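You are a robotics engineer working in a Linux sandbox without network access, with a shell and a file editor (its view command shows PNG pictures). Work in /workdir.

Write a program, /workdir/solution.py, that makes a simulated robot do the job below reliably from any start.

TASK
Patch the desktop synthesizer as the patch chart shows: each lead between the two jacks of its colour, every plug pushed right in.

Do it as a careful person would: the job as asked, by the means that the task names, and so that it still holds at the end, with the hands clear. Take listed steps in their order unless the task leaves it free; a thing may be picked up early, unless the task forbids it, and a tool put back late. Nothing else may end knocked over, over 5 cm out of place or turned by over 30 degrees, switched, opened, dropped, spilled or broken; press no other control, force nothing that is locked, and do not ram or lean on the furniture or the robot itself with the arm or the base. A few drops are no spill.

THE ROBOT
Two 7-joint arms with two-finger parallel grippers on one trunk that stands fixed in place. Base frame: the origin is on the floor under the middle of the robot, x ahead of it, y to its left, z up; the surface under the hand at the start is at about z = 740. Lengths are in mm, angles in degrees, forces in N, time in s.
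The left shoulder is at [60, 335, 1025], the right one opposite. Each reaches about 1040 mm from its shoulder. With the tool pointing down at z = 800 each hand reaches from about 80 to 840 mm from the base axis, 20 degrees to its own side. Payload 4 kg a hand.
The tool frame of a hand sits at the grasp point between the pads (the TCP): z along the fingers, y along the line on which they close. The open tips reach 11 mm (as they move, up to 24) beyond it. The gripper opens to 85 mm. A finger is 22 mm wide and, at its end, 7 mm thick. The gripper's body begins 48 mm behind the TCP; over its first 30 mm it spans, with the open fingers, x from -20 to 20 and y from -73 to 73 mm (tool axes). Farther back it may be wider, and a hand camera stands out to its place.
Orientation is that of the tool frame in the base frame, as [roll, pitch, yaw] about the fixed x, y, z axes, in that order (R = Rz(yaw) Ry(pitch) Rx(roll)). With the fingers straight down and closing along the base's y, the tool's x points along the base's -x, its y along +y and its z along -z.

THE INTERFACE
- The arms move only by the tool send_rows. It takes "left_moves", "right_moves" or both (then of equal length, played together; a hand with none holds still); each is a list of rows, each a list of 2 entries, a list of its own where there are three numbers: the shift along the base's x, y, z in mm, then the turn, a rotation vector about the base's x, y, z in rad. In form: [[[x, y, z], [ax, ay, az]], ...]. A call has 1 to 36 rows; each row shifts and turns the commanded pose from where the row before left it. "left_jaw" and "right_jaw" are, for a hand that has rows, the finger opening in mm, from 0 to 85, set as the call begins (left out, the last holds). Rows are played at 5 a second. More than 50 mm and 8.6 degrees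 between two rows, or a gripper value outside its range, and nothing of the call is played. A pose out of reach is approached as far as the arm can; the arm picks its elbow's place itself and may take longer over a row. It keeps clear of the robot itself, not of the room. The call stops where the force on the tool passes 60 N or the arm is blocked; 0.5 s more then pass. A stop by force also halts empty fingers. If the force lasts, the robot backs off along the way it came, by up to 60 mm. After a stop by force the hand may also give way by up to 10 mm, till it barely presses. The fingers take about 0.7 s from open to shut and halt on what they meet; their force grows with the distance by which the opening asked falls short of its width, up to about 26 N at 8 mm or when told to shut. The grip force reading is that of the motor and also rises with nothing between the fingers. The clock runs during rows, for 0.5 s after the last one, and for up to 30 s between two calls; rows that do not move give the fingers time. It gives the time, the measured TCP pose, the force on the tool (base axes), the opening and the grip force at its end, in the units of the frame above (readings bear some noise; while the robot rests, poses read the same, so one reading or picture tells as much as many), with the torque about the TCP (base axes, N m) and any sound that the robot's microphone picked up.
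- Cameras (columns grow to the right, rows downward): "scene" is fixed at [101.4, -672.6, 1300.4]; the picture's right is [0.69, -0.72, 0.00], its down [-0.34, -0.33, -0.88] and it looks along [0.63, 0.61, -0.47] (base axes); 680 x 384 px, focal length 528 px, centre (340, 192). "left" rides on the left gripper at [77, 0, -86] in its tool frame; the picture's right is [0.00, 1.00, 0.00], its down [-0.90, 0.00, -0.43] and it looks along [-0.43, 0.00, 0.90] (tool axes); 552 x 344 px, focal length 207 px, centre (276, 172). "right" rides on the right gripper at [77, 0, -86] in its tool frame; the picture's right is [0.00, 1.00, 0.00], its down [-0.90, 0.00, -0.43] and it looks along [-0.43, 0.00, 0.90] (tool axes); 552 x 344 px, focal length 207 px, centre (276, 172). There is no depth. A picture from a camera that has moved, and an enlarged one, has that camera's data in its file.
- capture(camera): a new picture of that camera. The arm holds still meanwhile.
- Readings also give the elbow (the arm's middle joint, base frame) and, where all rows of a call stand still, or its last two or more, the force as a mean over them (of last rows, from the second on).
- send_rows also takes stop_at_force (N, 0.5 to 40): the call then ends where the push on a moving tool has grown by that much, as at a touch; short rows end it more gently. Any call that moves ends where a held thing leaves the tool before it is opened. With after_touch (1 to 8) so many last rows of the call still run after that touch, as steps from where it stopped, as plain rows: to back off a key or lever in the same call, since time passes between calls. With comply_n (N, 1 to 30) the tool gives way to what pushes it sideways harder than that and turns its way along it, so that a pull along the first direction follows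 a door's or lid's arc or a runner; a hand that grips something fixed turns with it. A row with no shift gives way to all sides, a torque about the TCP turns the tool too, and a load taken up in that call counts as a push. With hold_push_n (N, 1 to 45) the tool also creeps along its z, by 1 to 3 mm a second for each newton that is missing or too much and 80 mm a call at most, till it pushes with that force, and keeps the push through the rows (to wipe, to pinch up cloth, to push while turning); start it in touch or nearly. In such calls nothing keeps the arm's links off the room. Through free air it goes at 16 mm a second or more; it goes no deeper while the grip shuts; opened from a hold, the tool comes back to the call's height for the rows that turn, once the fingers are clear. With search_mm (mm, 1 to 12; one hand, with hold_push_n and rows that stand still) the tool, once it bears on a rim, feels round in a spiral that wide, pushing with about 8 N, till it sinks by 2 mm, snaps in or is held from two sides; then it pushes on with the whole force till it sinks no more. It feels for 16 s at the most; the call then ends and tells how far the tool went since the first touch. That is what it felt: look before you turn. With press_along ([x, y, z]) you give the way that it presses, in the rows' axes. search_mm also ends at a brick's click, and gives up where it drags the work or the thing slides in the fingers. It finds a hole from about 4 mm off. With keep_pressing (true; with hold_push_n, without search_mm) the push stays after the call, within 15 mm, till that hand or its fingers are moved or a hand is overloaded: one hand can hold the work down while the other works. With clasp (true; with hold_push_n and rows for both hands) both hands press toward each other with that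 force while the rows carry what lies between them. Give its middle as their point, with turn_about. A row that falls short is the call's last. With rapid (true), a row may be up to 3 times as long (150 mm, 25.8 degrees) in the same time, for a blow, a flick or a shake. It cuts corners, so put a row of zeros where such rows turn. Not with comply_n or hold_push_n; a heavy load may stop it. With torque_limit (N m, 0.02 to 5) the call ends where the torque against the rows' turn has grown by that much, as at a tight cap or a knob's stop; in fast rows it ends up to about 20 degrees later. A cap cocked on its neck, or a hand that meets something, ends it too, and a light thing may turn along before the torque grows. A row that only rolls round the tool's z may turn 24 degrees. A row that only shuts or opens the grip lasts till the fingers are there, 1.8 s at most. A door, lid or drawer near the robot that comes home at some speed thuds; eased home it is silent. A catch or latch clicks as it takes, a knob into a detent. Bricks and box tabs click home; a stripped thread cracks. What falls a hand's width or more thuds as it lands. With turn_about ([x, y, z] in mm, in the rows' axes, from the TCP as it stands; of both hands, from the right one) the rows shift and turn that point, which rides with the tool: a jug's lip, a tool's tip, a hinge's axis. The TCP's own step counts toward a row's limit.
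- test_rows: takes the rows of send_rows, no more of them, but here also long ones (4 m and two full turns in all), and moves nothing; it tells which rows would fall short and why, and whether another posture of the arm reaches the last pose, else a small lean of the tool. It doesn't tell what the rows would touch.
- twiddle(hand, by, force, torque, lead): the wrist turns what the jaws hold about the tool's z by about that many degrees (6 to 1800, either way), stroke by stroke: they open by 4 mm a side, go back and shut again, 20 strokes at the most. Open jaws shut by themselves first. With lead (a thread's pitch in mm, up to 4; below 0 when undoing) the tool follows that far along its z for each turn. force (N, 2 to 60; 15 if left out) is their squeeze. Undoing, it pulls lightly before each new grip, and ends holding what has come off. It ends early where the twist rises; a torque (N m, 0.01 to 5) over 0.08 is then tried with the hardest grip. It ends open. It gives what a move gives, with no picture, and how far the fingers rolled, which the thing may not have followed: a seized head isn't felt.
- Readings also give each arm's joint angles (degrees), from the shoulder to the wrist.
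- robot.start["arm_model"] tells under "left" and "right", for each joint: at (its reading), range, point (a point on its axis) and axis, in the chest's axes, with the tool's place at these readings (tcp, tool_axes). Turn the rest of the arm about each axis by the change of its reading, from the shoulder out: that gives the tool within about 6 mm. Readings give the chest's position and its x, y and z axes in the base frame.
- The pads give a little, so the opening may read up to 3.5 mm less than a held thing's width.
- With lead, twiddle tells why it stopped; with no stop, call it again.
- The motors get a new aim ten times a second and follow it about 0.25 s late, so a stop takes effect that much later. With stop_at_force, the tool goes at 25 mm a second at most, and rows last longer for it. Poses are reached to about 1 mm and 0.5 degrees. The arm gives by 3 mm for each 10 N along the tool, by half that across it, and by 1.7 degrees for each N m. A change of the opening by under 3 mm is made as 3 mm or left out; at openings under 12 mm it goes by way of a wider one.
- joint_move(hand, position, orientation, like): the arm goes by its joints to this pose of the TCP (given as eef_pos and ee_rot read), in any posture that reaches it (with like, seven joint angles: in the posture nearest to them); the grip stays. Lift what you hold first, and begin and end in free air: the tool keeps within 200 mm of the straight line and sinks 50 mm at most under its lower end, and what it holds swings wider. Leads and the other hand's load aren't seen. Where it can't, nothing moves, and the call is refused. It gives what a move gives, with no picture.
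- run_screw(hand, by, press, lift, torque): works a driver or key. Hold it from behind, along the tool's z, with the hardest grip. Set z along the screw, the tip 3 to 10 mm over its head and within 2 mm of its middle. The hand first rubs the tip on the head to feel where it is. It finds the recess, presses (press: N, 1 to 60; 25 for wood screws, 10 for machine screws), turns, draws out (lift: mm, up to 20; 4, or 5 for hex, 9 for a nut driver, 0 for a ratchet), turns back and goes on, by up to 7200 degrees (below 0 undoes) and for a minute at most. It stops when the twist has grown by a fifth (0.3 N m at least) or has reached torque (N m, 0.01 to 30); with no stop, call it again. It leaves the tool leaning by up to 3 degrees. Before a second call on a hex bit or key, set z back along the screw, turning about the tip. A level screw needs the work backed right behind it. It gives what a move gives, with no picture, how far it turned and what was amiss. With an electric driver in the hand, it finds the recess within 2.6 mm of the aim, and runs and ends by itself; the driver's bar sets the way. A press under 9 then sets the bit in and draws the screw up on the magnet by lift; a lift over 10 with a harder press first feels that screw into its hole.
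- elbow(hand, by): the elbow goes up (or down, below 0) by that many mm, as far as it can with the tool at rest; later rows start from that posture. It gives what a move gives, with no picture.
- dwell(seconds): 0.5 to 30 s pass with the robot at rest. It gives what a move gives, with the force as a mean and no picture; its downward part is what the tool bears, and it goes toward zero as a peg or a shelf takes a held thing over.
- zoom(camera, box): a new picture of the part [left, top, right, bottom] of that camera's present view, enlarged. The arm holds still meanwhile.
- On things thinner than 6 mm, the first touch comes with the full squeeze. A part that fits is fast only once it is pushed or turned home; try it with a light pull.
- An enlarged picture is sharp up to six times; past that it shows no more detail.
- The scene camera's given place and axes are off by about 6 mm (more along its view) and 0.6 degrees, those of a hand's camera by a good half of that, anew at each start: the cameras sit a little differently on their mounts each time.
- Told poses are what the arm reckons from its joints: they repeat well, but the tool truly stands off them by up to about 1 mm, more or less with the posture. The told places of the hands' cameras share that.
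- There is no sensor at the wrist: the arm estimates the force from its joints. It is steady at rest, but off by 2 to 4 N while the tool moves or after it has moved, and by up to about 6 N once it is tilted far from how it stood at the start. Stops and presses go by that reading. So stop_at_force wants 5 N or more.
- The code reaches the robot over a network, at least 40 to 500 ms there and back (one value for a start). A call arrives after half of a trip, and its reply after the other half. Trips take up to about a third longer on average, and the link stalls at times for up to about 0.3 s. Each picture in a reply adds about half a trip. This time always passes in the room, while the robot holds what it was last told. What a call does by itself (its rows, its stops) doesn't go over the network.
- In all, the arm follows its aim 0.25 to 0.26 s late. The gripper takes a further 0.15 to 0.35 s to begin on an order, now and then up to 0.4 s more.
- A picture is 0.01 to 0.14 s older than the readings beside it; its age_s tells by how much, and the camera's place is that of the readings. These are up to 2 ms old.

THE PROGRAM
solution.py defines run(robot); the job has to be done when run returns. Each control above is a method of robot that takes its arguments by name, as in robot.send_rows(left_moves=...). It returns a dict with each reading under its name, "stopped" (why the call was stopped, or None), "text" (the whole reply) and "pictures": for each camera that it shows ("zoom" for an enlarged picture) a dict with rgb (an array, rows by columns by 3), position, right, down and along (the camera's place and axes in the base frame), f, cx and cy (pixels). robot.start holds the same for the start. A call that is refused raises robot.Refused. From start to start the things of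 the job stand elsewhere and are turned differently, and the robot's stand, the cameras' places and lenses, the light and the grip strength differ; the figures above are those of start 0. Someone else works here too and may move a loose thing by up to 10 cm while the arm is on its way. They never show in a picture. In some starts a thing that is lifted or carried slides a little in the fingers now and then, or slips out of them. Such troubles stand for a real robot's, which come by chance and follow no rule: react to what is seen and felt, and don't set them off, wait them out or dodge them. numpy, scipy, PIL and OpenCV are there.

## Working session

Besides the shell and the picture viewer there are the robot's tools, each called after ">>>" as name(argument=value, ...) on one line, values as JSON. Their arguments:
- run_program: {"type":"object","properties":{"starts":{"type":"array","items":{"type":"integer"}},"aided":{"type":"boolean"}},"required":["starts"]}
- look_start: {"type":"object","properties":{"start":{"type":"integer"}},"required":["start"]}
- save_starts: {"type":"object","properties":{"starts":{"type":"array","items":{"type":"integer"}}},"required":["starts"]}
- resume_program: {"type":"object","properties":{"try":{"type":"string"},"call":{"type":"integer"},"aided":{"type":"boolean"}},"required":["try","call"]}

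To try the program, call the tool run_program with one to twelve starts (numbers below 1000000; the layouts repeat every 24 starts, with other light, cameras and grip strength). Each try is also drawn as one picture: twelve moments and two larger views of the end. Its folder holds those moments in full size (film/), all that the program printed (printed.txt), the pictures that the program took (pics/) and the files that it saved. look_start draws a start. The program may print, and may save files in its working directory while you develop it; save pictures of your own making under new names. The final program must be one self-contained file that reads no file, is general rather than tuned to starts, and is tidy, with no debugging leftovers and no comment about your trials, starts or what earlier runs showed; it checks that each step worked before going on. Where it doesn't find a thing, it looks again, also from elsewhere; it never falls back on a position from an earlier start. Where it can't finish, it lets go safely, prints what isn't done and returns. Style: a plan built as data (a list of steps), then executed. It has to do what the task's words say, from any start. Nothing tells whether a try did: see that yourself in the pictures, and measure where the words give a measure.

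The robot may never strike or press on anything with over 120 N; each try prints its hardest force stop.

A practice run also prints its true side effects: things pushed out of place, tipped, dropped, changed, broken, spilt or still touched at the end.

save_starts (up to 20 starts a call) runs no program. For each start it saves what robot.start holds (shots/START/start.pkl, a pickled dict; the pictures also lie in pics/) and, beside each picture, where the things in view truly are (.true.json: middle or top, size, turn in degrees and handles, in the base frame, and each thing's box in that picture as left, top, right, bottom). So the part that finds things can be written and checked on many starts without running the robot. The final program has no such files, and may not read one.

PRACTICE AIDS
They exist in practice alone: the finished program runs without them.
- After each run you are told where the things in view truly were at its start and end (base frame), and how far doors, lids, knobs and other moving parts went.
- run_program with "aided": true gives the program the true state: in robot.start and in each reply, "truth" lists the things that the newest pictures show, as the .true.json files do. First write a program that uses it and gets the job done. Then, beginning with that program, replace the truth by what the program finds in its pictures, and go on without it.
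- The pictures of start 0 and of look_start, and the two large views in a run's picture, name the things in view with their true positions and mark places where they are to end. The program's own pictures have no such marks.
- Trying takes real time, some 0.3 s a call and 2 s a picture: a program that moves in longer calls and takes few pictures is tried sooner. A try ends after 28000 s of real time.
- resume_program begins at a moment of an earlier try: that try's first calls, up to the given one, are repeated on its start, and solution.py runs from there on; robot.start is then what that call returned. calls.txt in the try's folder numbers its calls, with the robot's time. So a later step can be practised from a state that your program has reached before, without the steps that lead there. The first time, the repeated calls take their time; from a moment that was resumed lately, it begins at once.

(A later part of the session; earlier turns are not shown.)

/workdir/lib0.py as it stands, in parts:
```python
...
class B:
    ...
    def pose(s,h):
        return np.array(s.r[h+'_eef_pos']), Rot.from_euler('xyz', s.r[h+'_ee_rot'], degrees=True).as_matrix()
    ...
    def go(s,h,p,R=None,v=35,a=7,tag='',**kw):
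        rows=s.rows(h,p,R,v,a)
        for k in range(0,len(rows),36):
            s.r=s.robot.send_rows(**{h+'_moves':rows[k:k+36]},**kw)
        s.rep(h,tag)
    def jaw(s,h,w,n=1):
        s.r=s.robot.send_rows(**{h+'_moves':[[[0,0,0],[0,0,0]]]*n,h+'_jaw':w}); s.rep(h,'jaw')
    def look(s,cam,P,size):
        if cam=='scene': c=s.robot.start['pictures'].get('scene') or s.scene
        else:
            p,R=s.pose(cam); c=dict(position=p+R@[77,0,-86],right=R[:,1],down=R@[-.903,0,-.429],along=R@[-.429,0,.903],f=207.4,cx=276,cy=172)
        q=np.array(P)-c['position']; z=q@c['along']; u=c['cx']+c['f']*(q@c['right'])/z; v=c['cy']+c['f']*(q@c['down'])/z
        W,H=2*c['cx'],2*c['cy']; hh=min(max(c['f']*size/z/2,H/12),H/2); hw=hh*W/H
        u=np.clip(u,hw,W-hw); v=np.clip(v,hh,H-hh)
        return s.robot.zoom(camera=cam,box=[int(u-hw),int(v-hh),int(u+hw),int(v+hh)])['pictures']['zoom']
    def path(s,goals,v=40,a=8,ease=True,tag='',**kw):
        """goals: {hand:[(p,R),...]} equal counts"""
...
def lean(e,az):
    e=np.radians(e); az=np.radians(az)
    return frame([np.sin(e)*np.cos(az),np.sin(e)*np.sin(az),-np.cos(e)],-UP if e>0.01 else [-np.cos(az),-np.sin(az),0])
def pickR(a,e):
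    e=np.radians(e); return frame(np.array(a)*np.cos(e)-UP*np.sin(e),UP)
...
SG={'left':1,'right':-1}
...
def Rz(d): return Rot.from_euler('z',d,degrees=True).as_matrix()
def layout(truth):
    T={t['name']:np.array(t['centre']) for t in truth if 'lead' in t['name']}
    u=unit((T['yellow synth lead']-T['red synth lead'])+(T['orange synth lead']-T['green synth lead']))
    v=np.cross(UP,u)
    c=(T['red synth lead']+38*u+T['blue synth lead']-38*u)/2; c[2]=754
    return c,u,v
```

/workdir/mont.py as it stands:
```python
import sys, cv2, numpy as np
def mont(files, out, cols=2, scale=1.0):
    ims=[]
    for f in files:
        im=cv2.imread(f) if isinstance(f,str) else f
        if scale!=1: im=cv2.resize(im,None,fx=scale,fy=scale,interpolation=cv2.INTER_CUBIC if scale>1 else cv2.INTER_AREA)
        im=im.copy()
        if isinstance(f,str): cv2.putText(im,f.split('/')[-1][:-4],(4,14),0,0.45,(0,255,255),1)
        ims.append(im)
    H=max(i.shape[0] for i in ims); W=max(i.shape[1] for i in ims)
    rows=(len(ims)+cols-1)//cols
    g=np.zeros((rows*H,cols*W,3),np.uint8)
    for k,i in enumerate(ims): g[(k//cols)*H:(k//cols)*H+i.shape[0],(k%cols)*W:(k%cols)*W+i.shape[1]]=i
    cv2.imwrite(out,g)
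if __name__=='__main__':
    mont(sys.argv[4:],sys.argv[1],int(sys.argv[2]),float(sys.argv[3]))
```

```bash
cd /workdir; tail -12 runs/006_start0/calls.txt; cat lib0.py > solution.py; cat >> solution.py <<'EOF'
def run(robot):
    b=B(robot); t0=time.time()
    b.scene=robot.capture(camera='scene')['pictures']['scene']
    h='right'; R=lean(35,0)
    jack=np.array([637.,-139.8,799.5])
    def step(dz,tag):
        b.r=robot.send_rows(right_moves=[[[0,0,dz],[0,0,0]]]+[[[0,0,0],[0,0,0]]]*2)
        r=b.r; print(tag,r['right_eef_pos'],r['right_ee_rot'],r['right_force'],r['right_torque'],r['right_width'],[l for l in r['text'].split('\n') if 'heard' in l])
    b.go(h,[614+6,-139.8,831],R)
    b.go(h,[614+6,-139.8,831],R)
    b.jaw(h,0)
    b.look('left',jack+[0,0,12],50)
    for k in range(9): step(-1.2,'down')
    b.look('left',jack+[0,0,12],50)
    b.jaw(h,22)
    b.go(h,[560,-139.8,900],R)
    b.look('scene',jack+[0,0,10],50); b.look('left',jack+[0,0,12],50); b.look('right',jack+[0,0,12],50)
    b.go(h,[620,-139.8,829],R);b.go(h,[620,-139.8,829],R)
    b.jaw(h,0)
    for k in range(7): step(1.5,'up')
    b.look('left',jack+[0,0,12],50)
    for k in range(13): step(-1.2,'down')
    print('real',time.time()-t0)
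EOF
```

```text
34 42.5 s send_rows
35 42.7 s zoom
36 43.0 s zoom
37 43.2 s zoom
38 47.6 s send_rows
39 47.8 s zoom
40 48.1 s zoom
41 48.3 s zoom
42 50.1 s send_rows
43 51.8 s send_rows
44 52.0 s zoom
45 52.2 s capture
```

>>> resume_program(try="runs/006_start0", call=42)

```text
start 0: the program ran to its end; ended at 99 s after 44 calls; force stops 0; side effects: patch green a on the floor; patch green b on the floor; patch white b is still touched; picture: runs/010_start0/film.png
truly, at the start (base frame, mm): red synth lead middle [660.0, -328.0, 756.0]; red patch plug middle [640.0, -220.0, 760.0], turned -178.0 degrees; red patch plug middle [678.0, -220.0, 760.0], turned 0.0 degrees; blue synth lead middle [730.0, 365.0, 756.0]; blue patch plug middle [712.0, 256.0, 760.0], turned 178.0 degrees; blue patch plug middle [750.0, 257.0, 760.0], turned 2.0 degrees; yellow synth lead middle [812.0, -327.0, 756.0]; yellow patch plug middle [792.0, -219.0, 760.0], turned -178.0 degrees; yellow patch plug middle [830.0, -219.0, 760.0], turned 0.0 degrees; green synth lead middle [578.0, 363.0, 756.0]; green patch plug middle [560.0, 255.0, 760.0], turned 178.0 degrees; green patch plug middle [598.0, 255.0, 760.0], turned 3.0 degrees; orange synth lead middle [806.0, 365.0, 756.0]; orange patch plug middle [788.0, 257.0, 760.0], turned 179.0 degrees; orange patch plug middle [826.0, 257.0, 760.0], turned 3.0 degrees; purple synth lead middle [736.0, -328.0, 756.0]
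truly, at the end (base frame, mm): red synth lead middle [655.0, -424.0, 754.0]; red patch plug middle [679.0, -321.0, 760.0], turned 170.0 degrees; red patch plug middle [704.0, -323.0, 761.0], turned 161.0 degrees; blue synth lead middle [782.0, 404.0, 757.0]; blue patch plug middle [728.0, 256.0, 760.0], turned 2.0 degrees; blue patch plug middle [935.0, 445.0, 748.0], turned -140.0 degrees; yellow synth lead middle [941.0, -445.0, 742.0]; yellow patch plug middle [1000.0, -354.0, 746.0], turned -38.0 degrees; yellow patch plug middle [1009.0, -362.0, 746.0], turned 147.0 degrees; green synth lead middle [596.0, 457.0, 3.0]; green patch plug middle [695.0, 299.0, 7.0], turned 153.0 degrees; green patch plug middle [474.0, 591.0, 8.0], turned -40.0 degrees; orange synth lead middle [815.0, 476.0, 756.0]; orange patch plug middle [791.0, 302.0, 763.0], turned 76.0 degrees; orange patch plug middle [903.0, 627.0, 748.0], turned -38.0 degrees; purple synth lead middle [818.0, -555.0, 743.0]
q [19.4, 28.0, -14.7, 116.4, 79.0, 24.1, 78.2] None []
 t 70.8 right [620.4, -139.7, 827.9] [179.7, 34.8, 179.9] F [-0.8, 0.3, 1.0] w 22.3 0.0 q [19.5, 39.7, -9.6, 109.5, 94.7, 20.0, 65.8] None []
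 t 71.7 right [620.6, -139.7, 829.5] [179.7, 34.8, 179.9] F [-0.7, 0.5, 0.7] w 22.3 0.1 q [19.4, 39.5, -9.6, 109.5, 94.4, 20.0, 66.2] None ['heard: thud']
jaw t 73.2 right [620.5, -139.6, 829.6] [-179.9, 35.2, -179.8] F [-0.6, 0.4, 1.5] w 11.6 25.9 q [19.8, 39.6, -9.5, 109.7, 95.5, 20.5, 65.0] None []
up [620.6, -139.6, 829.6] [-179.9, 35.1, -179.8] [-0.5, 0.5, -1.2] [-0.07, 0.02, -0.35] 11.6 []
up [620.5, -140.0, 830.5] [-179.9, 34.8, -179.8] [-0.3, 0.9, -5.0] [-0.07, 0.0, -0.34] 11.6 []
up [620.5, -140.0, 831.9] [-179.8, 34.9, -179.8] [0.0, -1.0, -4.4] [-0.05, 0.03, -0.25] 11.6 []
up [620.7, -140.1, 837.1] [-179.8, 35.0, -179.8] [-2.8, -1.3, 0.8] [-0.09, -0.01, -0.15] 11.6 []
up [620.4, -140.2, 837.0] [-179.8, 35.2, -179.8] [1.4, -0.5, -0.6] [-0.02, -0.11, -0.17] 11.6 []
up [620.5, -140.2, 837.2] [-179.8, 34.9, -179.8] [-0.5, 0.0, -1.8] [-0.1, 0.02, -0.17] 11.6 []
up [620.5, -139.7, 841.3] [-179.7, 35.2, -179.8] [-0.2, -1.4, 3.4] [-0.01, -0.02, -0.2] 11.6 ['heard: pop']
down [620.3, -139.7, 840.1] [-179.8, 35.1, -179.8] [0.0, -1.0, 4.1] [0.19, 0.03, -0.12] 11.6 []
down [620.6, -139.8, 839.3] [-179.8, 35.1, -179.8] [-0.3, -0.7, 5.4] [0.14, 0.08, -0.11] 11.6 []
down [620.6, -139.7, 838.8] [-179.8, 35.2, -179.8] [-0.7, -1.4, 6.6] [0.18, 0.1, -0.06] 11.6 []
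down [620.4, -139.8, 836.6] [-179.8, 35.1, -179.8] [0.3, -0.6, 4.1] [0.08, 0.25, -0.38] 11.6 []
down [620.3, -139.8, 836.2] [-179.8, 35.1, -179.8] [-0.6, -0.9, 5.7] [0.12, 0.3, -0.39] 11.6 []
down [620.4, -139.8, 835.6] [-179.8, 35.2, -179.8] [-1.2, -1.2, 7.1] [0.08, 0.29, -0.39] 11.6 []
down [620.4, -139.8, 835.1] [-179.8, 35.3, -179.8] [-1.7, -1.2, 8.6] [0.08, 0.28, -0.42] 11.6 []
down [620.2, -139.9, 834.8] [-179.8, 35.3, -179.8] [-1.7, -1.3, 9.2] [0.1, 0.3, -0.4] 11.6 []
down [620.2, -139.9, 834.5] [-179.8, 35.4, -179.8] [-2.3, -1.6, 10.5] [0.07, 0.31, -0.4] 11.6 []
down [620.6, -139.8, 834.1] [-179.8, 35.5, -179.8] [-2.8, -1.6, 11.2] [0.02, 0.11, -0.41] 11.6 ['heard: thud, thud']
down [620.5, -139.8, 833.8] [-179.8, 35.6, -179.9] [-2.3, -1.6, 12.3] [0.04, -0.01, -0.36] 11.6 []
down [620.6, -140.0, 833.3] [-179.8, 35.7, -179.9] [-2.9, -1.7, 13.1] [0.09, -0.15, -0.41] 11.6 []
down [620.8, -139.8, 829.1] [-179.9, 35.6, -179.9] [-0.8, -0.7, 8.7] [0.11, -0.07, -0.31] 11.6 ['heard: snap']
real 1281.9812579154968
```

```bash
cd /workdir; cut -c1-200 runs/010_start0/printed.txt | head -18; P=runs/010_start0/pics; python3 mont.py v/a.png 3 1 $(ls $P/*.png | tail -7) runs/010_start0/film/0[5-9]*  runs/010_start0/film/1*; ls runs/010_start0/film
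```

```text
 t 51.3 right [620.4, -140.1, 830.4] [-179.9, 35.3, -179.7] F [-0.4, -0.1, 0.9] w 22.3 0.1 q [19.0, 39.6, -10.6, 109.8, 96.1, 21.0, 64.8] None []
 t 52.1 right [619.8, -139.2, 832.0] [-179.9, 34.6, 179.7] F [-0.4, -1.3, 1.8] w 22.3 0.0 q [19.2, 39.4, -10.6, 109.0, 91.5, 21.0, 68.8] None []
jaw t 53.4 right [619.9, -139.5, 831.7] [-179.9, 34.6, 179.7] F [-0.9, -1.9, 1.5] w 11.6 25.6 q [19.2, 39.4, -10.6, 109.0, 91.5, 21.0, 68.8] None []
down [619.8, -139.5, 831.7] [-179.9, 34.7, 179.7] [-1.1, -1.9, 3.9] [0.17, 0.16, -0.16] 11.6 []
down [619.8, -139.6, 831.7] [-179.9, 34.8, 179.7] [-1.5, -2.1, 5.5] [0.17, 0.17, -0.18] 11.6 []
down [619.8, -139.6, 831.6] [-179.9, 34.9, 179.8] [-2.2, -2.4, 7.0] [0.17, 0.15, -0.17] 11.6 []
down [619.6, -139.4, 830.1] [-179.9, 34.9, 179.7] [-2.2, -2.4, 7.4] [0.12, 0.18, -0.08] 11.6 ['heard: snap']
down [619.7, -139.8, 829.2] [-179.9, 34.9, 179.7] [-2.2, -2.3, 7.9] [0.2, 0.08, -0.01] 11.6 []
down [619.7, -139.8, 829.2] [-179.9, 35.0, 179.7] [-3.0, -2.6, 10.0] [0.19, 0.08, -0.01] 11.6 []
down [619.8, -139.9, 829.1] [-179.9, 35.1, 179.7] [-3.6, -2.8, 11.4] [0.19, 0.07, -0.02] 11.6 []
down [619.8, -140.0, 829.1] [-179.9, 35.2, 179.7] [-4.2, -3.0, 13.0] [0.18, 0.06, -0.03] 11.6 []
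down [619.9, -140.0, 829.0] [-179.9, 35.3, 179.6] [-4.7, -3.3, 14.3] [0.19, 0.07, -0.04] 11.6 []
jaw t 67.2 right [619.8, -140.0, 828.9] [-179.9, 35.3, 179.6] F [-0.3, -1.0, 1.4] w 22.3 0.0 q [19.5, 39.8, -10.3, 109.7, 95.9, 21.4, 64.0] None []
 t 68.6 right [560.1, -139.2, 892.3] [-179.9, 34.7, -179.9] F [-0.9, -0.6, 0.3] w 22.3 0.1 q [19.4, 28.0, -14.7, 116.4, 79.0, 24.1, 78.2] None []
 t 70.8 right [620.4, -139.7, 827.9] [179.7, 34.8, 179.9] F [-0.8, 0.3, 1.0] w 22.3 0.0 q [19.5, 39.7, -9.6, 109.5, 94.7, 20.0, 65.8] None []
 t 71.7 right [620.6, -139.7, 829.5] [179.7, 34.8, 179.9] F [-0.7, 0.5, 0.7] w 22.3 0.1 q [19.4, 39.5, -9.6, 109.5, 94.4, 20.0, 66.2] None ['heard: thud']
jaw t 73.2 right [620.5, -139.6, 829.6] [-179.9, 35.2, -179.8] F [-0.6, 0.4, 1.5] w 11.6 25.9 q [19.8, 39.6, -9.5, 109.7, 95.5, 20.5, 65.0] None []
up [620.6, -139.6, 829.6] [-179.9, 35.1, -179.8] [-0.5, 0.5, -1.2] [-0.07, 0.02, -0.35] 11.6 []
00_12s.png
01_18s.png
02_34s.png
03_39s.png
04_50s.png
05_56s.png
06_67s.png
07_73s.png
08_84s.png
09_89s.png
10_99s.png
11_99s.png
```

View /workdir/v/a.png

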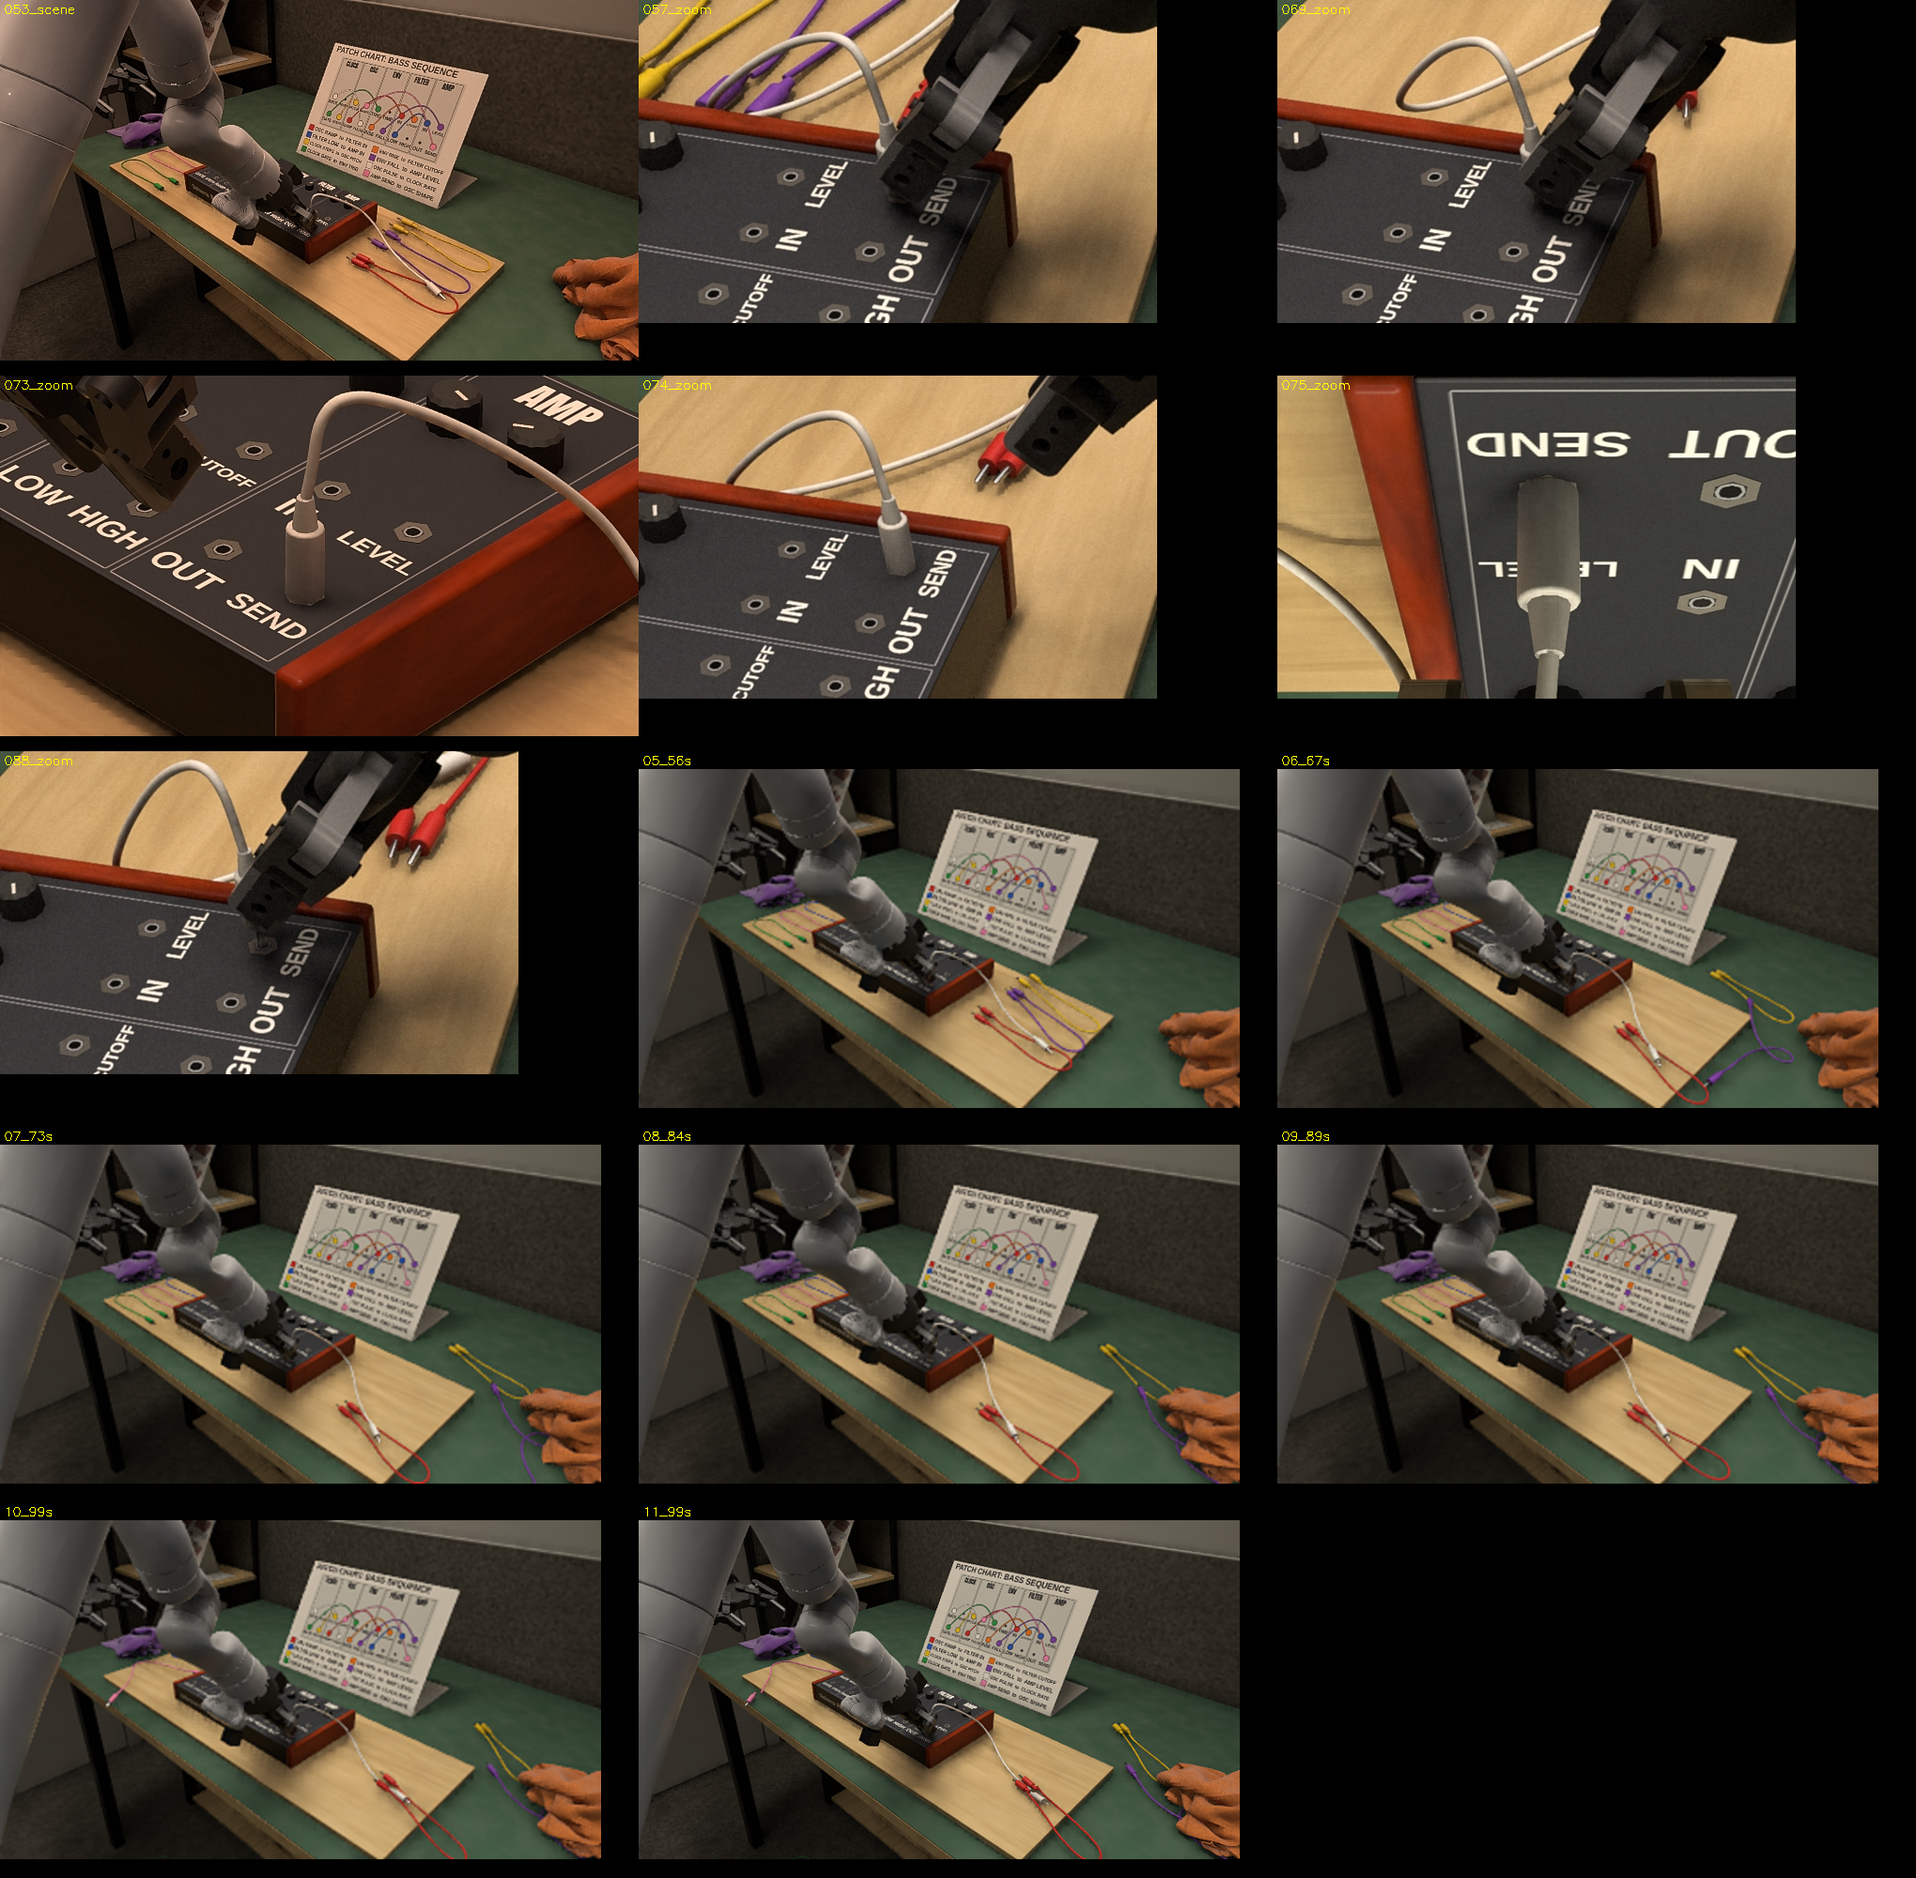

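```bash
cd /workdir; cat lib0.py > solution.py; cat >> solution.py <<'EOF'
def run(robot):
    b=B(robot); t0=time.time(); print('wall',t0)
    c,u,v=layout(robot.start['truth'])
    H=('left','right'); log=[]
    def keep(tag,h,pic):
        log.append(dict(tag=tag,hand=h,pic=pic,pose=b.pose(h),width=b.r[h+'_width']))
    def both(f,**kw): b.path({h:[f(h,SG[h])] for h in H},v=48,a=8.4,**kw)
    both(lambda h,s:([560,60+s*200,1020],lean(15,0)))
    for h in H: keep('over',h,robot.capture(camera=h)['pictures'][h])
    both(lambda h,s:([c[0]-30,c[1]+s*130,1000],lean(60,-s*15)))
    for h in H: keep('chart',h,b.look(h,[c[0]+250,c[1],860],340))
    both(lambda h,s:([c[0]-60,c[1]+s*110,900],lean(12,0)))
    for h in H: keep('p1',h,b.look(h,c+[-35,SG[h]*70,45],170))
    both(lambda h,s:([c[0]-90,c[1]+s*100,890],lean(35,-s*25)))
    for h in H: keep('p2',h,b.look(h,c+[-35,SG[h]*70,45],150))
    both(lambda h,s:([c[0]-165,c[1]+s*130,860],lean(15,0)))
    both(lambda h,s:([c[0]-165,c[1]+s*130,815],lean(15,0)))
    for h in H:
        p,R=b.pose(h); keep('f85',h,b.look(h,p+R@[11,0,0],75))
    b.r=robot.send_rows(left_moves=[[[0,0,0],[0,0,0]]],right_moves=[[[0,0,0],[0,0,0]]],left_jaw=26,right_jaw=26)
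    for h in H:
        p,R=b.pose(h); keep('f26',h,b.look(h,p+R@[11,0,10],40))
    both(lambda h,s:([c[0]-165,c[1]+s*130,880],lean(15,0)),left_jaw=85,right_jaw=85)
    both(lambda h,s:([c[0]-40,c[1]+s*190,930],pickR(Rz(s*15)@[0,-s,0],60)))
    for h in H: keep('p3',h,b.look(h,c+[-35,SG[h]*70,45],200))
    both(lambda h,s:([c[0]-20,c[1]+s*360,950],pickR(Rz(s*15)@[0,-s,0],55)))
    for h in H: keep('leads',h,robot.capture(camera=h)['pictures'][h])
    pickle.dump((log,(c,u,v),robot.start['truth']),open('log.pkl','wb'))
    print('real',time.time()-t0)
    for k in range(6):
        t1=time.time(); robot.dwell(seconds=30); t1=time.time()-t1
        r=robot.zoom(camera='scene',box=[0,0,680,384])
        print('idle',k,round(t1),[(t['name'][:3],t['centre'],t['yaw']) for t in r['truth'] if 'plug' in t['name']])
        if time.time()-t0>600: break
    print('real',time.time()-t0)
EOF
```

```text
(no output)
```

>>> run_program(starts=[2,4,6,7,8,9,10,11,13,17,18,20], aided=true)

```text
start 2: the program ran to its end; ended at 208 s after 38 calls; force stops 0; side effects: none; picture: runs/011_start2/film.png
truly, at the start (base frame, mm): red synth lead middle [651.0, -215.0, 756.0]; red patch plug middle [635.0, -106.0, 760.0], turned 180.0 degrees; red patch plug middle [673.0, -107.0, 760.0], turned -2.0 degrees; blue synth lead middle [748.0, 475.0, 756.0]; blue patch plug middle [726.0, 368.0, 760.0], turned 176.0 degrees; blue patch plug middle [764.0, 367.0, 760.0], turned 0.0 degrees; yellow synth lead middle [803.0, -219.0, 756.0]; yellow patch plug middle [787.0, -110.0, 760.0], turned 180.0 degrees; yellow patch plug middle [825.0, -112.0, 760.0], turned -3.0 degrees; green synth lead middle [596.0, 480.0, 756.0]; green patch plug middle [574.0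, 372.0, 760.0], turned 176.0 degrees; green patch plug middle [612.0, 371.0, 760.0], turned 1.0 degrees; orange synth lead middle [824.0, 473.0, 756.0]; orange patch plug middle [802.0, 365.0, 760.0], turned 177.0 degrees; orange patch plug middle [840.0, 364.0, 760.0], turned 0.0 degrees; purple synth lead middle [727.0, -217.0, 756.0]
truly, at the end (base frame, mm): red synth lead middle [651.0, -215.0, 756.0]; red patch plug middle [635.0, -106.0, 760.0], turned 180.0 degrees; red patch plug middle [673.0, -107.0, 760.0], turned -2.0 degrees; blue synth lead middle [748.0, 475.0, 756.0]; blue patch plug middle [726.0, 368.0, 760.0], turned 176.0 degrees; blue patch plug middle [764.0, 367.0, 760.0], turned 0.0 degrees; yellow synth lead middle [803.0, -219.0, 756.0]; yellow patch plug middle [787.0, -110.0, 760.0], turned 180.0 degrees; yellow patch plug middle [825.0, -112.0, 760.0], turned -3.0 degrees; green synth lead middle [596.0, 480.0, 756.0]; green patch plug middle [574.0, 372.0, 760.0], turned 176.0 degrees; green patch plug middle [612.0, 371.0, 760.0], turned 1.0 degrees; orange synth lead middle [824.0, 473.0, 756.0]; orange patch plug middle [802.0, 365.0, 760.0], turned 177.0 degrees; orange patch plug middle [840.0, 364.0, 760.0], turned 0.0 degrees; purple synth lead middle [727.0, -217.0, 756.0]
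.8] w 85.1 0.1 q [-15.3, 44.9, -16.3, 69.6, -26.1, 62.4, 90.8] None []
real 48.16002345085144
idle 0 20 [('red', [635.0, -106.0, 760.0], 180.0), ('red', [673.0, -107.0, 760.0], -2.0), ('blu', [726.0, 368.0, 760.0], 176.0), ('blu', [764.0, 367.0, 760.0], 0.0), ('yel', [787.0, -110.0, 760.0], 180.0), ('yel', [825.0, -112.0, 760.0], -3.0), ('gre', [574.0, 372.0, 760.0], 176.0), ('gre', [612.0, 371.0, 760.0], 1.0), ('ora', [802.0, 365.0, 760.0], 177.0), ('ora', [840.0, 364.0, 760.0], 0.0)]
idle 1 24 [('red', [635.0, -106.0, 760.0], 180.0), ('red', [673.0, -107.0, 760.0], -2.0), ('blu', [726.0, 368.0, 760.0], 176.0), ('blu', [764.0, 367.0, 760.0], 0.0), ('yel', [787.0, -110.0, 760.0], 180.0), ('yel', [825.0, -112.0, 760.0], -3.0), ('gre', [574.0, 372.0, 760.0], 176.0), ('gre', [612.0, 371.0, 760.0], 1.0), ('ora', [802.0, 365.0, 760.0], 177.0), ('ora', [840.0, 364.0, 760.0], 0.0)]
idle 2 23 [('red', [635.0, -106.0, 760.0], 180.0), ('red', [673.0, -107.0, 760.0], -2.0), ('blu', [726.0, 368.0, 760.0], 176.0), ('blu', [764.0, 367.0, 760.0], 0.0), ('yel', [787.0, -110.0, 760.0], 180.0), ('yel', [825.0, -112.0, 760.0], -3.0), ('gre', [574.0, 372.0, 760.0], 176.0), ('gre', [612.0, 371.0, 760.0], 1.0), ('ora', [802.0, 365.0, 760.0], 177.0), ('ora', [840.0, 364.0, 760.0], 0.0)]
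idle 3 24 [('red', [635.0, -106.0, 760.0], 180.0), ('red', [673.0, -107.0, 760.0], -2.0), ('blu', [726.0, 368.0, 760.0], 176.0), ('blu', [764.0, 367.0, 760.0], 0.0), ('yel', [787.0, -110.0, 760.0], 180.0), ('yel', [825.0, -112.0, 760.0], -3.0), ('gre', [574.0, 372.0, 760.0], 176.0), ('gre', [612.0, 371.0, 760.0], 1.0), ('ora', [802.0, 365.0, 760.0], 177.0), ('ora', [840.0, 364.0, 760.0], 0.0)]
idle 4 24 [('red', [635.0, -106.0, 760.0], 180.0), ('red', [673.0, -107.0, 760.0], -2.0), ('blu', [726.0, 368.0, 760.0], 176.0), ('blu', [764.0, 367.0, 760.0], 0.0), ('yel', [787.0, -110.0, 760.0], 180.0), ('yel', [825.0, -112.0, 760.0], -3.0), ('gre', [574.0, 372.0, 760.0], 176.0), ('gre', [612.0, 371.0, 760.0], 1.0), ('ora', [802.0, 365.0, 760.0], 177.0), ('ora', [840.0, 364.0, 760.0], 0.0)]
idle 5 24 [('red', [635.0, -106.0, 760.0], 180.0), ('red', [673.0, -107.0, 760.0], -2.0), ('blu', [726.0, 368.0, 760.0], 176.0), ('blu', [764.0, 367.0, 760.0], 0.0), ('yel', [787.0, -110.0, 760.0], 180.0), ('yel', [825.0, -112.0, 760.0], -3.0), ('gre', [574.0, 372.0, 760.0], 176.0), ('gre', [612.0, 371.0, 760.0], 1.0), ('ora', [802.0, 365.0, 760.0], 177.0), ('ora', [840.0, 364.0, 760.0], 0.0)]
real 196.64233303070068

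start 4: the program ran to its end; ended at 212 s after 38 calls; force stops 0; side effects: none; picture: runs/011_start4/film.png
truly, at the start (base frame, mm): red synth lead middle [654.0, -218.0, 756.0]; red patch plug middle [636.0, -109.0, 760.0], turned -179.0 degrees; red patch plug middle [674.0, -110.0, 760.0], turned -1.0 degrees; blue synth lead middle [737.0, 474.0, 756.0]; blue patch plug middle [717.0, 366.0, 760.0], turned 177.0 degrees; blue patch plug middle [755.0, 366.0, 760.0], turned 1.0 degrees; yellow synth lead middle [806.0, -219.0, 756.0]; yellow patch plug middle [788.0, -111.0, 760.0], turned -179.0 degrees; yellow patch plug middle [826.0, -111.0, 760.0], turned -1.0 degrees; green synth lead middle [585.0, 476.0, 756.0]; green patch plug middle [565.0, 368.0, 760.0], turned 177.0 degrees; green patch plug middle [603.0, 367.0, 760.0], turned 2.0 degrees; orange synth lead middle [813.0, 473.0, 756.0]; orange patch plug middle [793.0, 365.0, 760.0], turned 178.0 degrees; orange patch plug middle [831.0, 365.0, 760.0], turned 1.0 degrees; purple synth lead middle [730.0, -218.0, 756.0]
truly, at the end (base frame, mm): red synth lead middle [654.0, -218.0, 756.0]; red patch plug middle [636.0, -109.0, 760.0], turned -179.0 degrees; red patch plug middle [674.0, -110.0, 760.0], turned -1.0 degrees; blue synth lead middle [737.0, 474.0, 756.0]; blue patch plug middle [717.0, 366.0, 760.0], turned 177.0 degrees; blue patch plug middle [755.0, 366.0, 760.0], turned 1.0 degrees; yellow synth lead middle [806.0, -219.0, 756.0]; yellow patch plug middle [788.0, -111.0, 760.0], turned -179.0 degrees; yellow patch plug middle [826.0, -111.0, 760.0], turned -1.0 degrees; green synth lead middle [585.0, 476.0, 756.0]; green patch plug middle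 [565.0, 368.0, 760.0], turned 177.0 degrees; green patch plug middle [603.0, 367.0, 760.0], turned 2.0 degrees; orange synth lead middle [813.0, 473.0, 756.0]; orange patch plug middle [793.0, 365.0, 760.0], turned 178.0 degrees; orange patch plug middle [831.0, 365.0, 760.0], turned 1.0 degrees; purple synth lead middle [730.0, -218.0, 756.0]
.0 q [-25.1, 48.4, -36.2, 70.3, -9.3, 58.6, 80.3] None []
real 42.411932706832886
idle 0 28 [('red', [636.0, -109.0, 760.0], -179.0), ('red', [674.0, -110.0, 760.0], -1.0), ('blu', [717.0, 366.0, 760.0], 177.0), ('blu', [755.0, 366.0, 760.0], 1.0), ('yel', [788.0, -111.0, 760.0], -179.0), ('yel', [826.0, -111.0, 760.0], -1.0), ('gre', [565.0, 368.0, 760.0], 177.0), ('gre', [603.0, 367.0, 760.0], 2.0), ('ora', [793.0, 365.0, 760.0], 178.0), ('ora', [831.0, 365.0, 760.0], 1.0)]
idle 1 22 [('red', [636.0, -109.0, 760.0], -179.0), ('red', [674.0, -110.0, 760.0], -1.0), ('blu', [717.0, 366.0, 760.0], 177.0), ('blu', [755.0, 366.0, 760.0], 1.0), ('yel', [788.0, -111.0, 760.0], -179.0), ('yel', [826.0, -111.0, 760.0], -1.0), ('gre', [565.0, 368.0, 760.0], 177.0), ('gre', [603.0, 367.0, 760.0], 2.0), ('ora', [793.0, 365.0, 760.0], 178.0), ('ora', [831.0, 365.0, 760.0], 1.0)]
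idle 2 25 [('red', [636.0, -109.0, 760.0], -179.0), ('red', [674.0, -110.0, 760.0], -1.0), ('blu', [717.0, 366.0, 760.0], 177.0), ('blu', [755.0, 366.0, 760.0], 1.0), ('yel', [788.0, -111.0, 760.0], -179.0), ('yel', [826.0, -111.0, 760.0], -1.0), ('gre', [565.0, 368.0, 760.0], 177.0), ('gre', [603.0, 367.0, 760.0], 2.0), ('ora', [793.0, 365.0, 760.0], 178.0), ('ora', [831.0, 365.0, 760.0], 1.0)]
idle 3 22 [('red', [636.0, -109.0, 760.0], -179.0), ('red', [674.0, -110.0, 760.0], -1.0), ('blu', [717.0, 366.0, 760.0], 177.0), ('blu', [755.0, 366.0, 760.0], 1.0), ('yel', [788.0, -111.0, 760.0], -179.0), ('yel', [826.0, -111.0, 760.0], -1.0), ('gre', [565.0, 368.0, 760.0], 177.0), ('gre', [603.0, 367.0, 760.0], 2.0), ('ora', [793.0, 365.0, 760.0], 178.0), ('ora', [831.0, 365.0, 760.0], 1.0)]
idle 4 24 [('red', [636.0, -109.0, 760.0], -179.0), ('red', [674.0, -110.0, 760.0], -1.0), ('blu', [717.0, 366.0, 760.0], 177.0), ('blu', [755.0, 366.0, 760.0], 1.0), ('yel', [788.0, -111.0, 760.0], -179.0), ('yel', [826.0, -111.0, 760.0], -1.0), ('gre', [565.0, 368.0, 760.0], 177.0), ('gre', [603.0, 367.0, 760.0], 2.0), ('ora', [793.0, 365.0, 760.0], 178.0), ('ora', [831.0, 365.0, 760.0], 1.0)]
idle 5 26 [('red', [636.0, -109.0, 760.0], -179.0), ('red', [674.0, -110.0, 760.0], -1.0), ('blu', [717.0, 366.0, 760.0], 177.0), ('blu', [755.0, 366.0, 760.0], 1.0), ('yel', [788.0, -111.0, 760.0], -179.0), ('yel', [826.0, -111.0, 760.0], -1.0), ('gre', [565.0, 368.0, 760.0], 177.0), ('gre', [603.0, 367.0, 760.0], 2.0), ('ora', [793.0, 365.0, 760.0], 178.0), ('ora', [831.0, 365.0, 760.0], 1.0)]
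real 201.07814192771912

start 6: the program ran to its end; ended at 213 s after 38 calls; force stops 0; side effects: none; picture: runs/011_start6/film.png
truly, at the start (base frame, mm): red synth lead middle [661.0, -271.0, 756.0]; red patch plug middle [641.0, -163.0, 760.0], turned -178.0 degrees; red patch plug middle [679.0, -163.0, 760.0], turned 0.0 degrees; blue synth lead middle [731.0, 422.0, 756.0]; blue patch plug middle [713.0, 313.0, 760.0], turned 178.0 degrees; blue patch plug middle [751.0, 314.0, 760.0], turned 2.0 degrees; yellow synth lead middle [813.0, -270.0, 756.0]; yellow patch plug middle [793.0, -162.0, 760.0], turned -178.0 degrees; yellow patch plug middle [831.0, -162.0, 760.0], turned 0.0 degrees; green synth lead middle [579.0, 421.0, 756.0]; green patch plug middle [561.0, 312.0, 760.0], turned 178.0 degrees; green patch plug middle [599.0, 312.0, 760.0], turned 3.0 degrees; orange synth lead middle [807.0, 422.0, 756.0]; orange patch plug middle [789.0, 314.0, 760.0], turned 179.0 degrees; orange patch plug middle [827.0, 314.0, 760.0], turned 3.0 degrees; purple synth lead middle [737.0, -271.0, 756.0]
truly, at the end (base frame, mm): red synth lead middle [661.0, -271.0, 756.0]; red patch plug middle [641.0, -163.0, 760.0], turned -178.0 degrees; red patch plug middle [679.0, -163.0, 760.0], turned 0.0 degrees; blue synth lead middle [731.0, 422.0, 756.0]; blue patch plug middle [713.0, 313.0, 760.0], turned 178.0 degrees; blue patch plug middle [751.0, 314.0, 760.0], turned 2.0 degrees; yellow synth lead middle [813.0, -270.0, 756.0]; yellow patch plug middle [793.0, -162.0, 760.0], turned -178.0 degrees; yellow patch plug middle [831.0, -162.0, 760.0], turned 0.0 degrees; green synth lead middle [579.0, 421.0, 756.0];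 green patch plug middle [561.0, 312.0, 760.0], turned 178.0 degrees; green patch plug middle [599.0, 312.0, 760.0], turned 3.0 degrees; orange synth lead middle [807.0, 422.0, 756.0]; orange patch plug middle [789.0, 314.0, 760.0], turned 179.0 degrees; orange patch plug middle [827.0, 314.0, 760.0], turned 3.0 degrees; purple synth lead middle [737.0, -271.0, 756.0]
.0] w 84.8 0.1 q [-37.7, 58.1, -61.4, 67.2, 16.6, 63.8, 67.9] None []
real 49.241738080978394
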